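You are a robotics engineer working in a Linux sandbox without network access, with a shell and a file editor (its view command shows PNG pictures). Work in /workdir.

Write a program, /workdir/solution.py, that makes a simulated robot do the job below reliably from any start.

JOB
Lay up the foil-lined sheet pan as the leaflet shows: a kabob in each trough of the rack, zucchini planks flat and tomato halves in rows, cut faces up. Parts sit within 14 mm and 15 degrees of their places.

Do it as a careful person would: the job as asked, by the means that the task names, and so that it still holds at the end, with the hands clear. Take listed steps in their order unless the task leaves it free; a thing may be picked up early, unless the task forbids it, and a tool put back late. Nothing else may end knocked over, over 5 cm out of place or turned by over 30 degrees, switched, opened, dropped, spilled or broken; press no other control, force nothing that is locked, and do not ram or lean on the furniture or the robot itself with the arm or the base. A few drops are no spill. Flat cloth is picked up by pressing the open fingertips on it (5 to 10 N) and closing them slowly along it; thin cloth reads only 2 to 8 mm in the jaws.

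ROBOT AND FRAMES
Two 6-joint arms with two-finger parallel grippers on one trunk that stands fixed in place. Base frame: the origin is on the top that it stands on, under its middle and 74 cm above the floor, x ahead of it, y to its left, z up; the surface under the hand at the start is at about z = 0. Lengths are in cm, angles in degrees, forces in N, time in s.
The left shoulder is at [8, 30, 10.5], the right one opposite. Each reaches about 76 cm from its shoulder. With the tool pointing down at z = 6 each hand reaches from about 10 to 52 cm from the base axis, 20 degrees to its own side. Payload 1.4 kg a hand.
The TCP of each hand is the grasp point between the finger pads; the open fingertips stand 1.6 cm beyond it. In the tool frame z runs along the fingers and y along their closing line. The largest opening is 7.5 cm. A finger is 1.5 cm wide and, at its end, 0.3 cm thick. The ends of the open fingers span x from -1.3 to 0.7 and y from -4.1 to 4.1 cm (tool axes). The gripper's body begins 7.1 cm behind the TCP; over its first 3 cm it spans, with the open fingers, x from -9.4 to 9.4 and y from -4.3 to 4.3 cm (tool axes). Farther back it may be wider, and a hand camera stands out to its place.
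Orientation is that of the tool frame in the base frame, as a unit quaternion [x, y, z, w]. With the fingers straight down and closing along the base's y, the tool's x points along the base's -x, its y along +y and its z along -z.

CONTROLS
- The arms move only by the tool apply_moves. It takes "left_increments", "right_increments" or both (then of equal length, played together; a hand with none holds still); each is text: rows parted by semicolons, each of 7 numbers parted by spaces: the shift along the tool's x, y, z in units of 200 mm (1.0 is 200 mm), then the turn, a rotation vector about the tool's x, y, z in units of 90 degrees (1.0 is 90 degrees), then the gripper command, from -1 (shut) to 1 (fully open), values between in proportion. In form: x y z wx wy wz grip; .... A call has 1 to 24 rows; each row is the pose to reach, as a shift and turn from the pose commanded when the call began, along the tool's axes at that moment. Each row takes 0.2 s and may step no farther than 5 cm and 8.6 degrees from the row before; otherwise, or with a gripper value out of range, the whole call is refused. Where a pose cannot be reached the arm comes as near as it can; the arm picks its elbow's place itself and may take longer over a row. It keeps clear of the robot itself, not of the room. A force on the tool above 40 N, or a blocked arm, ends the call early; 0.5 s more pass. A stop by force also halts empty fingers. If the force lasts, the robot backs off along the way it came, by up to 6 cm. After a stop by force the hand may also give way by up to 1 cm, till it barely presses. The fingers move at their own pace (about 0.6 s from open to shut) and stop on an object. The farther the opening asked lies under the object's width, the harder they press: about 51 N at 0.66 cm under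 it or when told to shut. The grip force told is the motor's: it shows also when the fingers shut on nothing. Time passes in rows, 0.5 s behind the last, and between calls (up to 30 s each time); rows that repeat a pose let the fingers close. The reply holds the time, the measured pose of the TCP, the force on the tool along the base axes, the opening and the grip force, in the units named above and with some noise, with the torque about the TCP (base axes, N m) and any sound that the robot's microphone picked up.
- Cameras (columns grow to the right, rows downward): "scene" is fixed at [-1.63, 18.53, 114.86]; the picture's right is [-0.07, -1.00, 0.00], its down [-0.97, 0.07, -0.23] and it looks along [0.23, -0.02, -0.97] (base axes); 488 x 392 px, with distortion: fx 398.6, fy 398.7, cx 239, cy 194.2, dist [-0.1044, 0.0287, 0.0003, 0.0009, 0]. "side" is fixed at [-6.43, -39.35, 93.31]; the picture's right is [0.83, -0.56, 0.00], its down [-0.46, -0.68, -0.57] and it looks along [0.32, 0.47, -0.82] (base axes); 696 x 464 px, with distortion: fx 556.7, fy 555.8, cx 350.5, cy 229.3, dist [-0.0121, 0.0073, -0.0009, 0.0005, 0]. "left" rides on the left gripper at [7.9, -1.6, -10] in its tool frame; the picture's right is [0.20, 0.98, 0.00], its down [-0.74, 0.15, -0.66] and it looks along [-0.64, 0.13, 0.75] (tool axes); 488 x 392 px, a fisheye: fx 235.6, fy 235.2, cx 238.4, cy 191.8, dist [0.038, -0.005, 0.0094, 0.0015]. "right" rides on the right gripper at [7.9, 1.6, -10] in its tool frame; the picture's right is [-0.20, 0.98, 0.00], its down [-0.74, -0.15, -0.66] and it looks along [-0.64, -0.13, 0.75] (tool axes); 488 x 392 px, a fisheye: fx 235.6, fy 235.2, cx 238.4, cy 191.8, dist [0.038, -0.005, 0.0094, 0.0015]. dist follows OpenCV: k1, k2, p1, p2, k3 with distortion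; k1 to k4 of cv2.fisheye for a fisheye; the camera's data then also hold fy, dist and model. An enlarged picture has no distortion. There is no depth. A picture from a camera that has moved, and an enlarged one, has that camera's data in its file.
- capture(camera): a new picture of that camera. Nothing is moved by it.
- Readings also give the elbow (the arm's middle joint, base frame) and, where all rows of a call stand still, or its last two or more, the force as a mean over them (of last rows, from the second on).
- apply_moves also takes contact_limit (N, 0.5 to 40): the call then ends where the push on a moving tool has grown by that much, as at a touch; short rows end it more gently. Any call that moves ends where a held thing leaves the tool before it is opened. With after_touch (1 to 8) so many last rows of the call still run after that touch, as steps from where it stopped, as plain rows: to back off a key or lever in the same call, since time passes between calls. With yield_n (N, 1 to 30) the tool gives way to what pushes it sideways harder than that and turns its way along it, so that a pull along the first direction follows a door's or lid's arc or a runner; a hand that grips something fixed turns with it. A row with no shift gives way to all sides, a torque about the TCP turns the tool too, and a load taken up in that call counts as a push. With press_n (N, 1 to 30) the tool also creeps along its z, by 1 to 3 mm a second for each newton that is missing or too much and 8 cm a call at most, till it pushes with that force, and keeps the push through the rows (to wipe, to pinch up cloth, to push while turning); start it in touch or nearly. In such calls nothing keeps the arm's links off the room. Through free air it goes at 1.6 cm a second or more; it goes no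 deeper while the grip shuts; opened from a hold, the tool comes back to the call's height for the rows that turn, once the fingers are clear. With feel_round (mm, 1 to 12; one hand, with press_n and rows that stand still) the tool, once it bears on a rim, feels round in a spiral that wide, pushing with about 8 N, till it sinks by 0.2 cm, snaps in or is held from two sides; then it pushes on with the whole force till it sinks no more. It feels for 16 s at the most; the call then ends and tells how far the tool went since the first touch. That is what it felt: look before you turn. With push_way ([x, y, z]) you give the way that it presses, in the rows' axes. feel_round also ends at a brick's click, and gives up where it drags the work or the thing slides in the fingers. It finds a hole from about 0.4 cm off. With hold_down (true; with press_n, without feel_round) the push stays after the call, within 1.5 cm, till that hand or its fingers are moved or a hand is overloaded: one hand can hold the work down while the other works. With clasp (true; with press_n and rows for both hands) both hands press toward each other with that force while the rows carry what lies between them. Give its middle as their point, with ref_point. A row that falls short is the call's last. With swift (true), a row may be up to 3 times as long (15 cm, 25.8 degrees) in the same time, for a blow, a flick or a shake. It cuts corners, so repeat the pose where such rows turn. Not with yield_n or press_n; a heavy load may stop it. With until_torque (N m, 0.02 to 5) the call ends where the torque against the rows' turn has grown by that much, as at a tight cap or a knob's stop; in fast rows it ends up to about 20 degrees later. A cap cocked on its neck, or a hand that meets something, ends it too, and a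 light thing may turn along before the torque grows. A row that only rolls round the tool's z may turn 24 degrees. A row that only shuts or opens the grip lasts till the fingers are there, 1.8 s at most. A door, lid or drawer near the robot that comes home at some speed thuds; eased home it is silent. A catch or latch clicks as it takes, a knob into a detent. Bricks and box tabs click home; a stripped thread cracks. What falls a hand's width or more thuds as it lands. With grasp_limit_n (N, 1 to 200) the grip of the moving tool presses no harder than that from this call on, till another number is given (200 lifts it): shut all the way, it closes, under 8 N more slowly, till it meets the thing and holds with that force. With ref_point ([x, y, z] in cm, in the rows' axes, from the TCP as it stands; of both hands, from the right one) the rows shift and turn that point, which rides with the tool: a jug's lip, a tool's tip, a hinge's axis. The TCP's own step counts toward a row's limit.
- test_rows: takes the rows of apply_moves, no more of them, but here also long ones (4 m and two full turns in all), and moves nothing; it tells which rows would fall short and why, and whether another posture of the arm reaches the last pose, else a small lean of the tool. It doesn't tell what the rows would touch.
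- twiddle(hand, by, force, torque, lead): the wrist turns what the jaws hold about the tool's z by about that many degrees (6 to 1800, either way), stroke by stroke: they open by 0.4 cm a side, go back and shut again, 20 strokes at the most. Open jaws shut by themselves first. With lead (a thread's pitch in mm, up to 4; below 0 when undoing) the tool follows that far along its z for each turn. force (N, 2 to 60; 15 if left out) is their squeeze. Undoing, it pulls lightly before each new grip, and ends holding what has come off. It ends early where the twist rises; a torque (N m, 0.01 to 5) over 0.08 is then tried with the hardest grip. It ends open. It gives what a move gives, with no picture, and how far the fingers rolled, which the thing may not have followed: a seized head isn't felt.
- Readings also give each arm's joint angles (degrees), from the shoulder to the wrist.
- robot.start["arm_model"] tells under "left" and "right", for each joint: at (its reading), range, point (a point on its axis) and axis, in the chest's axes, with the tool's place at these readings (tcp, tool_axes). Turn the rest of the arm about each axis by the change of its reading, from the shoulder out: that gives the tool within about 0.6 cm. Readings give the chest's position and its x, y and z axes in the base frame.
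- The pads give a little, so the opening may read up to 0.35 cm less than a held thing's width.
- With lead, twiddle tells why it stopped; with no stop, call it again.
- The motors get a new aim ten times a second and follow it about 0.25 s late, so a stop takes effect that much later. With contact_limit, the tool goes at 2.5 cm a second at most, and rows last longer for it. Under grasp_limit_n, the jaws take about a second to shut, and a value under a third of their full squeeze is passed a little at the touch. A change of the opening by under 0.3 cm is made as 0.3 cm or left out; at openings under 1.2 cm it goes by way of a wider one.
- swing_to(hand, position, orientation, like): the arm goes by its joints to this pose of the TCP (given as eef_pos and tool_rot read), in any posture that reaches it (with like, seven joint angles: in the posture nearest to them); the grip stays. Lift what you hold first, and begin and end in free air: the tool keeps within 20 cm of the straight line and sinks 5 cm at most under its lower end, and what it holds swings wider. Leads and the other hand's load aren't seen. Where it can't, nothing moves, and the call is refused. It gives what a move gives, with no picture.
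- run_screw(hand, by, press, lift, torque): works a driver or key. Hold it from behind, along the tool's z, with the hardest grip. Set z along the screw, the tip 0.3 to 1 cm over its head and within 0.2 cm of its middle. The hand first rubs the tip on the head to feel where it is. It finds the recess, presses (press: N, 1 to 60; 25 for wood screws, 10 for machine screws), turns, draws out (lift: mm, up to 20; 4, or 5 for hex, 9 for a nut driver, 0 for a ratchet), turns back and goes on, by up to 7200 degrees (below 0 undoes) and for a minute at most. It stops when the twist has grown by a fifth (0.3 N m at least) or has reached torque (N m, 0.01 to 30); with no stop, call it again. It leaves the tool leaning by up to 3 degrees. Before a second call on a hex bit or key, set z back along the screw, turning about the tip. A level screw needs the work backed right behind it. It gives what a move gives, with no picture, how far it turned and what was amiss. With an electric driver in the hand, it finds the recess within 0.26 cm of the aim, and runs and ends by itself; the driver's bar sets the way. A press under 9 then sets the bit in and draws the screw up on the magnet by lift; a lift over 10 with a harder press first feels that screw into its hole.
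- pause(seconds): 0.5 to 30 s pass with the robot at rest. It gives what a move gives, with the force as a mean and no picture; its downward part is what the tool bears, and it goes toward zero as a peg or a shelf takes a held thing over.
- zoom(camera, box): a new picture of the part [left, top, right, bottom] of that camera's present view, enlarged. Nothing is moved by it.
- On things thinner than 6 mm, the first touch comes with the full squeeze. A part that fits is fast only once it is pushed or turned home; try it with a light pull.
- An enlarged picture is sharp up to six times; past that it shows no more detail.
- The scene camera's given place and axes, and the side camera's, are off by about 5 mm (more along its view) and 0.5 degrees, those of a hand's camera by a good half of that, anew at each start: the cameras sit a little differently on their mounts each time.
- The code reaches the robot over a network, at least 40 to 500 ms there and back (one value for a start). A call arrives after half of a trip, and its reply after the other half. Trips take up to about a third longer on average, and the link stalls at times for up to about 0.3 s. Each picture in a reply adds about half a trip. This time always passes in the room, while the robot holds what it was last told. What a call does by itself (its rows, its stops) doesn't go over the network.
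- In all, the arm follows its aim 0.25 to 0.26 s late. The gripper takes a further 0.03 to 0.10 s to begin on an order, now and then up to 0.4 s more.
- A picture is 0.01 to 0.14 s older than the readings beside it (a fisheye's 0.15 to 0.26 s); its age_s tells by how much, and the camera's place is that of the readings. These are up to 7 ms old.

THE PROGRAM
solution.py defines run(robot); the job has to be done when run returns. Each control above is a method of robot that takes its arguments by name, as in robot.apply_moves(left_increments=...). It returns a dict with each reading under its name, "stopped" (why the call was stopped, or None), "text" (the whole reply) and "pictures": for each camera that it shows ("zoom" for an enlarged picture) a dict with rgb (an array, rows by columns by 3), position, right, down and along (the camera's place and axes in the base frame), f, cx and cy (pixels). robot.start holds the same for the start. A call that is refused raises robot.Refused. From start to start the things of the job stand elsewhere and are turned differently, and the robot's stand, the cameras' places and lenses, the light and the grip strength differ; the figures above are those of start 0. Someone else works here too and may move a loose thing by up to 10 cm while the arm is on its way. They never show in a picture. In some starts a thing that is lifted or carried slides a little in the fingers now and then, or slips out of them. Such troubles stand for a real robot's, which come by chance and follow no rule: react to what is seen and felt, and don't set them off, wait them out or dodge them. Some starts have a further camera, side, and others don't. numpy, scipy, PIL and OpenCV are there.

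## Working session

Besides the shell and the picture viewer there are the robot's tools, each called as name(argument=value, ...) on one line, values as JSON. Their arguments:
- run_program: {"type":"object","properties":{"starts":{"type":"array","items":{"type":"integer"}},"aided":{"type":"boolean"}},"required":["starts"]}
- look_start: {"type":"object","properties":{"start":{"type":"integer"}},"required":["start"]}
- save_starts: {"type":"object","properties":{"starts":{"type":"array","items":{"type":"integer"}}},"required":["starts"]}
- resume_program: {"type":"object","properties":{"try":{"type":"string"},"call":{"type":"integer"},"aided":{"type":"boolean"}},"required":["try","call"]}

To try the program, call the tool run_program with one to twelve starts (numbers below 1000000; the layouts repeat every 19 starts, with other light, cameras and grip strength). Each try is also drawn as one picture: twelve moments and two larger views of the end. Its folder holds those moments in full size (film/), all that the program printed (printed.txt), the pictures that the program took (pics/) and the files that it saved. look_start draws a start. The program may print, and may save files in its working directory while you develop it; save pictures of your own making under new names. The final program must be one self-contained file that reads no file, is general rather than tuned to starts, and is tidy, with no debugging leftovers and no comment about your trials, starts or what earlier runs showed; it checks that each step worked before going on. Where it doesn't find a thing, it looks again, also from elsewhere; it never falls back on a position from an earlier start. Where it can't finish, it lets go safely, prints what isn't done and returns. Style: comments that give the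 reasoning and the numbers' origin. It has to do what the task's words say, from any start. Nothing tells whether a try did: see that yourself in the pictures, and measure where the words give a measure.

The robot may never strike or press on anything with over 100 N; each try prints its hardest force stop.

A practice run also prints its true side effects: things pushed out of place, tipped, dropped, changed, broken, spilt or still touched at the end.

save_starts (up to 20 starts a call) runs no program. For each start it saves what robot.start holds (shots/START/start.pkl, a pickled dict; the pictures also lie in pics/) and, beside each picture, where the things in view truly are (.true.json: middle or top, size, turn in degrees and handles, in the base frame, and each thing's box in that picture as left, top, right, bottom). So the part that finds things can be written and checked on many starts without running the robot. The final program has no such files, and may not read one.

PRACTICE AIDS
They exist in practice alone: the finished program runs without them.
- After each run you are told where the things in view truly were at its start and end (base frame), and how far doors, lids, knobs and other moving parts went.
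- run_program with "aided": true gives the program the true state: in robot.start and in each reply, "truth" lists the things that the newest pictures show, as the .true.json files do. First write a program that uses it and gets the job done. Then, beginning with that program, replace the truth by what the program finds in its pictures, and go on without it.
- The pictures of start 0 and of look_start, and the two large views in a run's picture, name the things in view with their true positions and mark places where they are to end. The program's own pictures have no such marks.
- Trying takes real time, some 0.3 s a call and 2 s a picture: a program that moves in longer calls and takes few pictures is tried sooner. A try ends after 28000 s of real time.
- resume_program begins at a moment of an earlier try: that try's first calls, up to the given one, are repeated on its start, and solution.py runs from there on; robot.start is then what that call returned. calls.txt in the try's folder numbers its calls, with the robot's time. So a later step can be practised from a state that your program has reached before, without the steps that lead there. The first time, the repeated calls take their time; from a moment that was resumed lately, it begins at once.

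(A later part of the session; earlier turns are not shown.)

View /workdir/v/a.png

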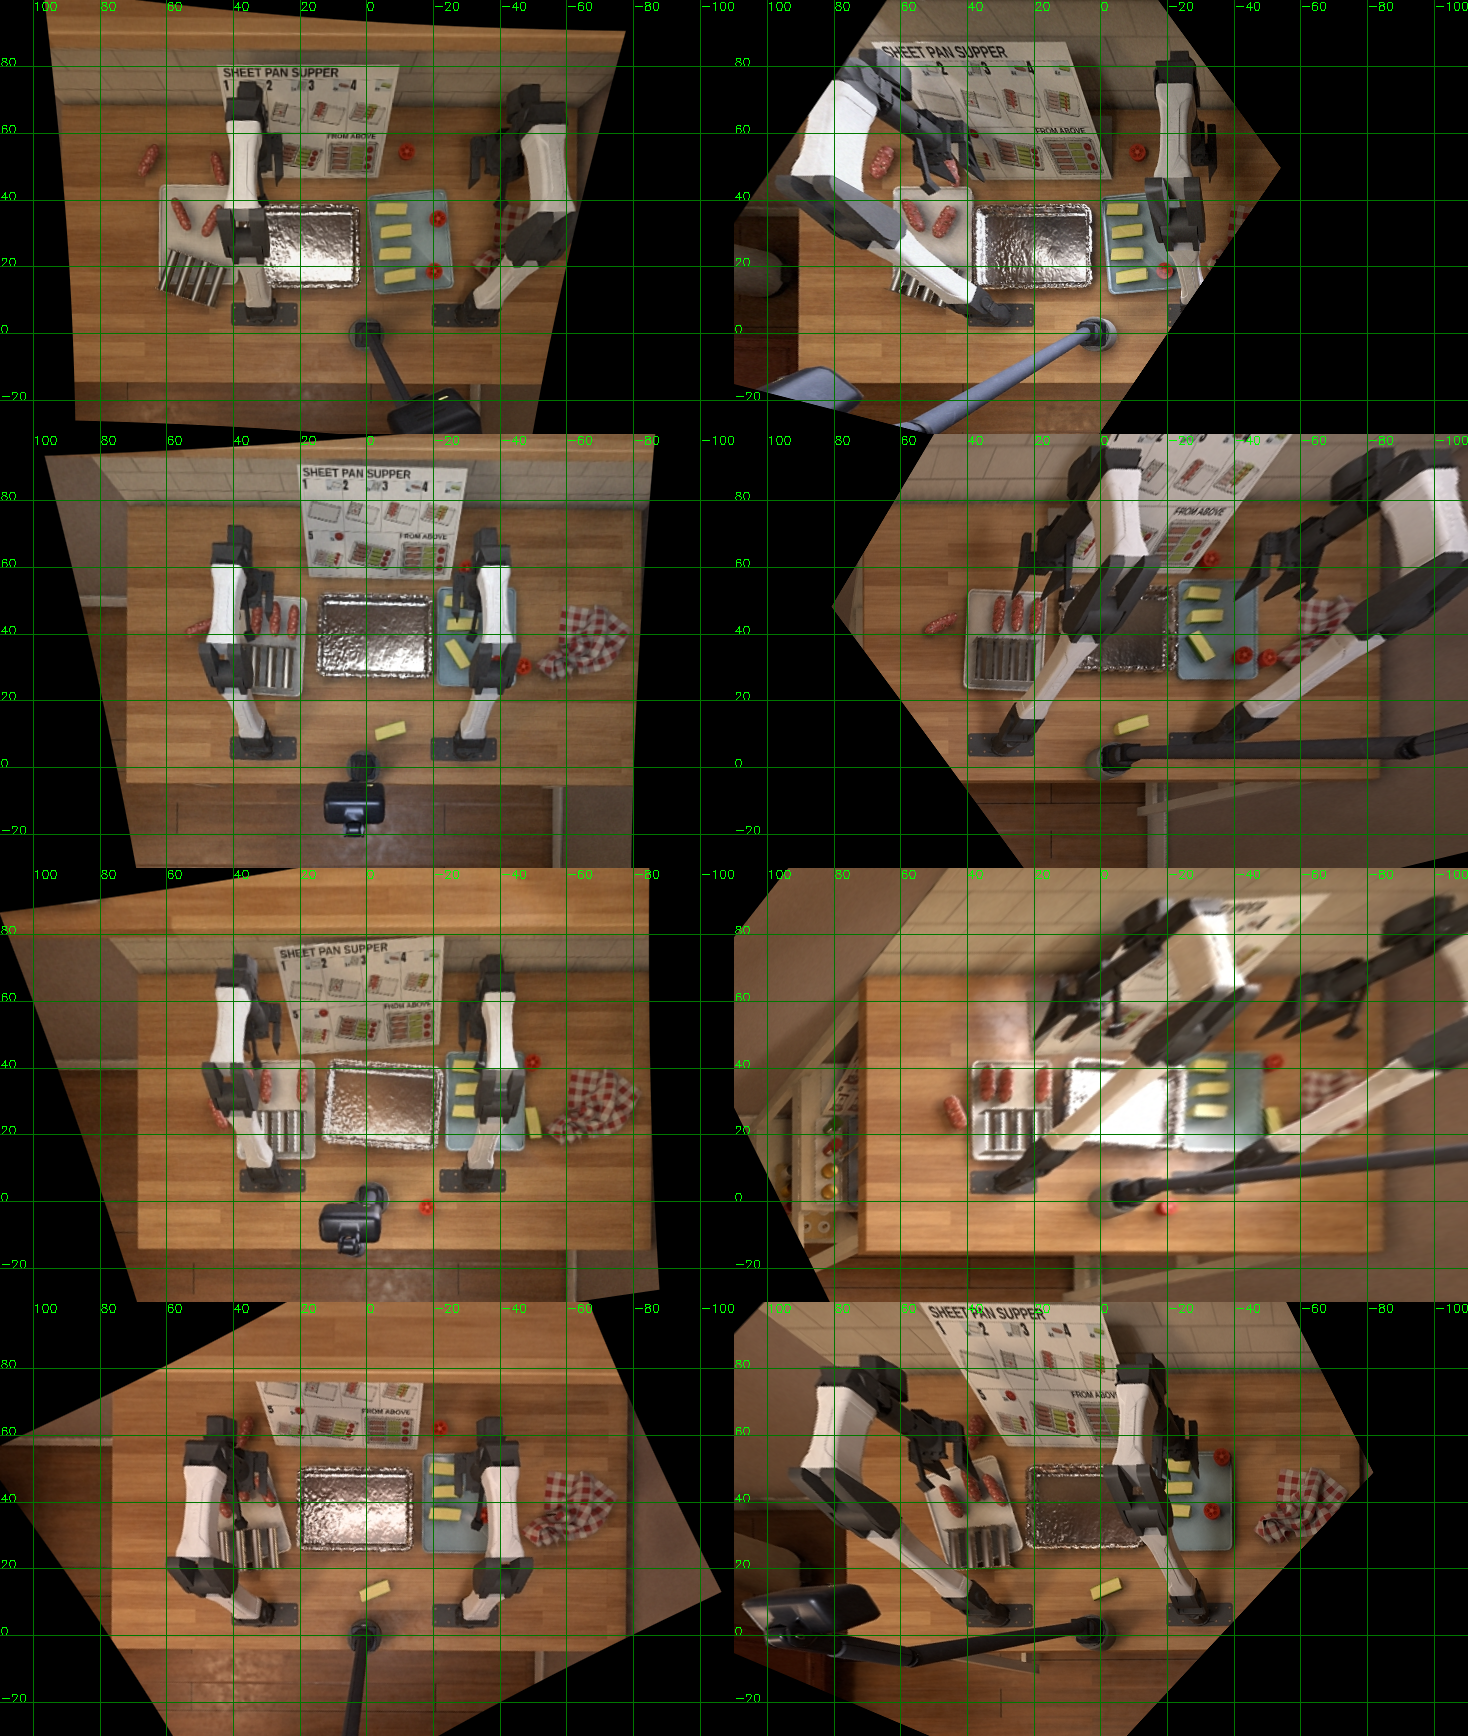

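```bash
cd /workdir && ls && cat kin.py
```

```text
a1.py
a2.py
a3.py
a4.py
a5.py
a6.py
a7.py
cam.py
e1.py
e2.py
kin.py
mont.py
pics
poses.pkl
rect_leaf.py
runs
shots
solution.py
start0
truth.py
v
vis.py
import numpy as np, cv2
from scipy.spatial.transform import Rotation as Rot
def rv(v): return Rot.from_rotvec(np.asarray(v,float)).as_matrix()
def Rz(a): return rv([0,0,np.radians(a)])
def Rx(a): return rv([np.radians(a),0,0])
def Ry(a): return rv([0,np.radians(a),0])
def vec(R): return Rot.from_matrix(R).as_rotvec()
DOWN=np.diag([-1.,1,-1])
def tool(yaw,tilt=0,lean=0):
    # tilt>0: fingers point forward (away from camera side)
    return Rz(yaw)@Ry(-tilt)@Rx(lean)@DOWN
L1,L2,L3,L4,OFF=26.4,25.22,7.39,16.65,4.39
def ik(side,p,R):
    s=1 if side=='left' else -1
    W=p-L4*R[:,2]-OFF*R[:,0]-[6,30*s,10.5]
    az=np.arctan2(W[1],W[0]); A=rv([0,0,-az])@R
    z=A[:,2]; pitch=np.arctan2(z[0],z[2])%(2*np.pi)
    side_=np.arcsin(np.clip(z[1],-1,1))
    r=np.hypot(W[0],W[1])-2-L3*np.sin(pitch); h=W[2]-L3*np.cos(pitch)
    d=np.hypot(r,h); c=(d*d-L1*L1-L2*L2)/(2*L1*L2)
    if abs(c)>1: return None
    e=np.arccos(c); q2=np.arctan2(r,h)-np.arctan2(L2*np.sin(e),L1+L2*np.cos(e))
    q3=e+np.radians(13.77); q4=pitch-q2-q3
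    x0=np.array([np.cos(pitch),0,-np.sin(pitch)])
    roll=np.arctan2(np.cross(A[:,0],x0)@z,x0@A[:,0])
    return np.degrees([az,q2,q3,q4,side_,roll])
def reach(side,p,R):
    q=ik(side,np.array(p,float),R)
    return q is not None and 25<q[2]<170 and abs(q[3])<86 and abs(q[4])<80 and abs(q[5])<115
class Arm:
    def __init__(s,robot,side):
        s.r=robot;s.side=side;s.last=robot.start
        s.p,s.R=s.read(); s.g=1.
    def read(s):
        return np.array(s.last[s.side+'_eef_pos']),Rot.from_quat(s.last[s.side+'_tool_rot']).as_matrix()
    def go(s,p,R,g=None,step=3.5,ang=7,hold=1,**kw):
        p=np.array(p,float); g=s.g if g is None else g
        w=vec(s.R.T@R); n=max(1,int(np.ceil(max(np.linalg.norm(p-s.p)/step,np.degrees(np.linalg.norm(w))/ang))))
        P=[(s.p+(p-s.p)*k/n,s.R@rv(w*k/n)) for k in range(1,n+1)]+[(p,R)]*hold
        while P:
            C,P=P[:20],P[20:]
            rows=';'.join(' '.join('%.5f'%x for x in [*(s.R.T@(a-s.p)/20),*(vec(s.R.T@b)/(np.pi/2)),g]) for a,b in C)
            s.last=s.r.apply_moves(**{s.side+'_increments':rows},**kw)
            s.p,s.R=C[-1]
            if s.last['stopped']: print('STOP',s.last['stopped']); break
        s.g=g
        return s.last
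    def swing(s,p,R):
        s.last=s.r.swing_to(hand=s.side,position=[float(x) for x in p],orientation=[float(x) for x in Rot.from_matrix(R).as_quat()])
        s.p,s.R=np.array(p,float),R
        return s.last
```

```bash
cd /workdir && cat cam.py && cat vis.py
```

```text
import numpy as np, cv2
from kin import *
class Cam:
    def __init__(s,p):
        s.rgb=p['rgb'];s.P=np.array(p['position'],float)
        R=np.array([p['right'],p['down'],p['along']],float).T
        u,_,v=np.linalg.svd(R); s.R=u@v
        s.f=np.array([p['f'],p.get('fy',p['f'])]);s.c=np.array([p['cx'],p['cy']])
        s.model=p.get('model'); s.d=p.get('dist')
    def moved(s,R,P):
        import copy
        c=copy.copy(s);c.R=R;c.P=P;return c
    def proj(s,X):
        q=(np.asarray(X,float)-s.P)@s.R
        if s.model=='fisheye':
            r=np.hypot(q[...,0],q[...,1])+1e-9;t=np.arctan2(r,q[...,2]);k=s.d;t2=t*t
            td=t*(1+t2*(k[0]+t2*(k[1]+t2*(k[2]+t2*k[3]))))
            m=q[...,:2]*(td/r)[...,None]
        else:
            m=q[...,:2]/np.maximum(q[...,2:],1e-3)
            if s.model=='radial':
                k=s.d;x,y=m[...,0],m[...,1];r2=x*x+y*y;g=1+r2*(k[0]+r2*(k[1]+r2*k[4]))
                m=np.stack([x*g+2*k[2]*x*y+k[3]*(r2+2*x*x),y*g+k[2]*(r2+2*y*y)+2*k[3]*x*y],-1)
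        return m*s.f+s.c
    def ray(s,uv):
        m=(np.asarray(uv,float)-s.c)/s.f
        if s.model=='fisheye':
            td=np.linalg.norm(m,axis=-1)+1e-9;t=td.copy();k=s.d
            for _ in range(8):
                t2=t*t;t=t-(t*(1+t2*(k[0]+t2*(k[1]+t2*(k[2]+t2*k[3]))))-td)/(1+t2*(3*k[0]+t2*(5*k[1]+t2*(7*k[2]+9*t2*k[3]))))
            q=np.concatenate([m*(np.sin(t)/td)[...,None],np.cos(t)[...,None]],-1)
        else:
            if s.model=='radial':
                m=cv2.undistortPoints(m.reshape(-1,1,2),np.eye(3),np.array(s.d,float)).reshape(m.shape)
            q=np.concatenate([m,np.ones_like(m[...,:1])],-1)
        return q@s.R.T
    def onz(s,uv,z):
        r=s.ray(uv);return s.P+r*((z-s.P[2])/r[...,2])[...,None]
    def ortho(s,x0,x1,y0,y1,res,z=0,img=None):
        X,Y=np.meshgrid(np.arange(x1,x0,-res),np.arange(y1,y0,-res),indexing='ij')
        uv=s.proj(np.stack([X,Y,np.full_like(X,z)],-1)).astype(np.float32)
        img=s.rgb if img is None else img
        ok=(uv[...,0]>=0)&(uv[...,0]<=img.shape[1]-1)&(uv[...,1]>=0)&(uv[...,1]<=img.shape[0]-1)
        return cv2.remap(img,uv[...,0],uv[...,1],cv2.INTER_LINEAR),ok
import numpy as np, cv2
from cam import *
def scores(rgb):
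    f=cv2.GaussianBlur(rgb.astype(np.float32),(0,0),.7)
    r,g,b=f[...,0],f[...,1],f[...,2]
    v=f.max(2)+20
    a=(r-g)/v;c=(g-b)/v
    red=np.clip((a-1.2*np.abs(c)-.02)/.2,0,1)
    green=np.clip((np.minimum(c-1.6*a,c)-.0)/.16,0,1)
    wood=np.clip((np.minimum(c-.3*a,a-.3*c)-.02)/.12,0,1)
    return {'red':red,'green':green,'bare':1-wood}
def ring(r,z,n=24):
    t=np.arange(n)*2*np.pi/n; return np.c_[r*np.cos(t),r*np.sin(t),np.full(n,z)]
def tray(a,b,r,z):
    t=np.radians(np.arange(0,91,30))
    return np.array([[sx*(a-r+r*np.cos(u)),sy*(b-r+r*np.sin(u)),z] for sx in(1,-1) for sy in(1,-1) for u in t])
SHAPE={
 'tomato':np.vstack([ring(r,1.15-d) for d,r in((0,2.4),(.7,2.35),(1.4,2.0),(2.0,1.5),(2.3,1.0))]),
 'plank':np.array([[x+.12*y*s*k,y*s*k,.9-d] for d,k in((0,1),(.6,.97),(1.2,.83),(1.8,.55)) for s in(1,-1) for x,y in((-4.43,1.75),(0,1.83),(4.43,1.75))]),
 'kabob':np.array([[s*x,r*np.cos(t),r*np.sin(t)] for s in(1,-1) for x,r in((0,1.55),(3,1.5),(4.1,1.25),(4.8,.8),(5.2,.15)) for t in np.arange(16)*np.pi/8]),
 'platter':np.vstack([tray(11.5,14.5,1.8,.6),tray(11.5,14.5,1.8,.4),tray(10.7,13.7,1.5,-.6)]),
 'pan':np.vstack([tray(12.3,17.2,1.8,1.0),tray(12.3,17.2,1.8,.5),tray(10.5,15.3,1.5,-1.2)]),
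}
COL={'tomato':'red','kabob':'red','plank':'green','platter':'bare','pan':'bare'}
def outline(cam,kind,R,p,step):
    V=SHAPE[kind]@R.T+p
    D=V-cam.P
    if kind in('pan','platter'): m=D[:,:2]/np.maximum(-D[:,2:],.5)
    else:
        w=(p-cam.P)/np.linalg.norm(p-cam.P);u=np.cross(w,[.31,.72,.62]);u/=np.linalg.norm(u);v=np.cross(w,u)
        m=np.c_[D@u,D@v]/np.maximum(D@w,.3)[:,None]
    H=V[cv2.convexHull(m.astype(np.float32),returnPoints=False)[:,0]];H=np.vstack([H,H[:1]])
    s=np.r_[0,np.cumsum(np.linalg.norm(np.diff(H,axis=0),axis=1))];t=np.arange(step/2,s[-1],step)
    f=lambda t:np.stack([np.interp(t%s[-1],s,H[:,i]) for i in range(3)],1)
    X=f(t);d=cam.proj(f(t+.15))-cam.proj(f(t-.15));n=np.c_[d[:,1],-d[:,0]];n/=np.linalg.norm(n,axis=1)[:,None]+1e-9
    n*=np.sign(((cam.proj(X+.05*(X-p))-cam.proj(X))*n).sum())
    return X,n
FINGER=np.array([[.7,0,1.7],[.7,.35,1.7],[-.2,0,1.7],[-.2,.35,1.7],[-1.6,0,-1.1],[-4.8,0,-5.2],[.9,0,-5.5],[.9,2.5,-5.3],[.7,2.6,-6.9],[-4.8,2.5,-5.5],[.8,0,-6.9]])
def free_mask(cam,mR,mP,w):
    c=cam.moved(mR,mP);h,W=cam.rgb.shape[:2];m=np.zeros((h,W),np.uint8)
    for s in(1,-1):
        F=FINGER*[1,s,1]+[0,s*w/2,0]
        cv2.fillConvexPoly(m,cv2.convexHull(c.proj(F).astype(np.int32)),1)
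    B=np.array([[x,y,z] for x in(.8,-5) for y in np.linspace(-4.8,4.8,5) for z in(-6.5,-13)])
    cv2.fillConvexPoly(m,cv2.convexHull(c.proj(B).astype(np.int32)),1)
    y,x=np.mgrid[:h,:W];m[np.hypot(x-W/2,y-h/2)>276]=1
    return cv2.dilate(m,np.ones((5,5),np.uint8))==0
def samp(img,uv):
    sh=uv.shape[:-1];uv=uv.reshape(-1,sh[-1],2).astype(np.float32)
    return cv2.remap(img,uv[...,0],uv[...,1],cv2.INTER_LINEAR,borderValue=0).reshape(sh)
def edges(S,free,cam,X,n,col,sig):
    W=int(2.5*sig)+2;k=max(2,int(sig/2));o=np.arange(-W-k,W+k)+.5
    uv=cam.proj(X)[:,None]+o[None,:,None]*n[:,None]
    v=samp(S[col],uv);ok=samp(free,uv)>.99
    cs=lambda a:np.c_[np.zeros(len(a)),np.cumsum(a,1)]
    C=cs(v);O=cs(~ok)
    e=(2*C[:,k:-k]-C[:,:-2*k]-C[:,2*k:])/k
    e=np.maximum(e,0)*(O[:,2*k:]==O[:,:-2*k])
    off=np.arange(-W,W+1)
    g=e**3*np.exp(-.5*(off/sig)**2)
    j=g.argmax(1);near=np.abs(off[None]-off[j][:,None])<=k
    w=e**3*near;mu=(w*off).sum(1)/(w.sum(1)+1e-9)
    best=g.max(1)
    return mu,best/(best+.03),ok[:,W+k],e[np.arange(len(e)),j]
def locate(cam,tcp,free,world,Sp=(.6,3),seed=0,tries=6):
    S=scores(cam.rgb);free=free.astype(np.float32)
    def at(x): Q=rv(x[3:]); return cam.moved(Q@cam.R,tcp+x[:3]+Q@(cam.P-tcp))
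    sd=np.r_[[Sp[0]]*3,[np.radians(Sp[1])]*3]
    def pts(c):
        out=[]
        for kind,R,p in world:
            d=np.linalg.norm(p-c.P)
            if d>50: continue
            X,n=outline(c,kind,R,p,1.2 if COL[kind]=='bare' else max(.5,d/35))
            uv=c.proj(X);k=(samp(free,uv[None])[0]>.99)&(np.linalg.norm(X-c.P,axis=1)<45)
            if k.sum()>2: out.append((X[k],n[k],COL[kind]))
        return out
    def refine(x,sigs):
        for sig in sigs:
            c=at(x);J=[];r=[];w=[];tot=0;N=0
            P=pts(c)
            if not P: return -1e9,x,None,0
            for X,n,col in P:
                mu,wt,ok,e=edges(S,free,c,X,n,col,sig);u=c.proj(X)
                J.append(np.stack([((at(x+1e-4*d).proj(X)-u)*n).sum(1)/1e-4 for d in np.eye(6)],1));r.append(mu)
                w.append(wt*(.4 if col=='bare' else 1));tot+=((wt*np.exp(-.5*(mu/1.5)**2)-.3)*(.6 if col=='bare' else 1)).sum();N+=len(X)
            J=np.vstack(J);r=np.concatenate(r);w=np.concatenate(w);d=np.zeros(6)
            for _ in range(4):
                s=max(1,sig/2);q=w/(1+((r-J@d)/s)**2)/s**2/4
                H=J.T@(J*q[:,None])+np.diag(sd**-2);d=np.linalg.solve(H,J.T@(q*r)-x/sd**2)
            x=x+d
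        return tot-.5*((x/sd)**2).sum()*2,x,H,N
    rng=np.random.default_rng(seed)
    c=[refine(rng.normal(size=6)*sd*(i>0)*.8,(14,10,7,4,3)) for i in range(tries)]
    sc,x,H,N=refine(max(c,key=lambda t:t[0])[1],(3,2,2,1.5,1.5))
    im=cam.rgb.copy();c=at(x)
    for X,n,col in pts(c):
        for u in c.proj(X): cv2.circle(im,(int(u[0]+.5),int(u[1]+.5)),1,(255,0,255),-1)
    im[(free>0)&(cv2.erode(free,np.ones((3,3)))==0)]=(0,255,255)
    return x,H,sc,N,im
def kind_of(n):
    for k in('tomato','plank','rack','kabob','platter','pan','leaflet','towel'):
        if k in n: return k
```

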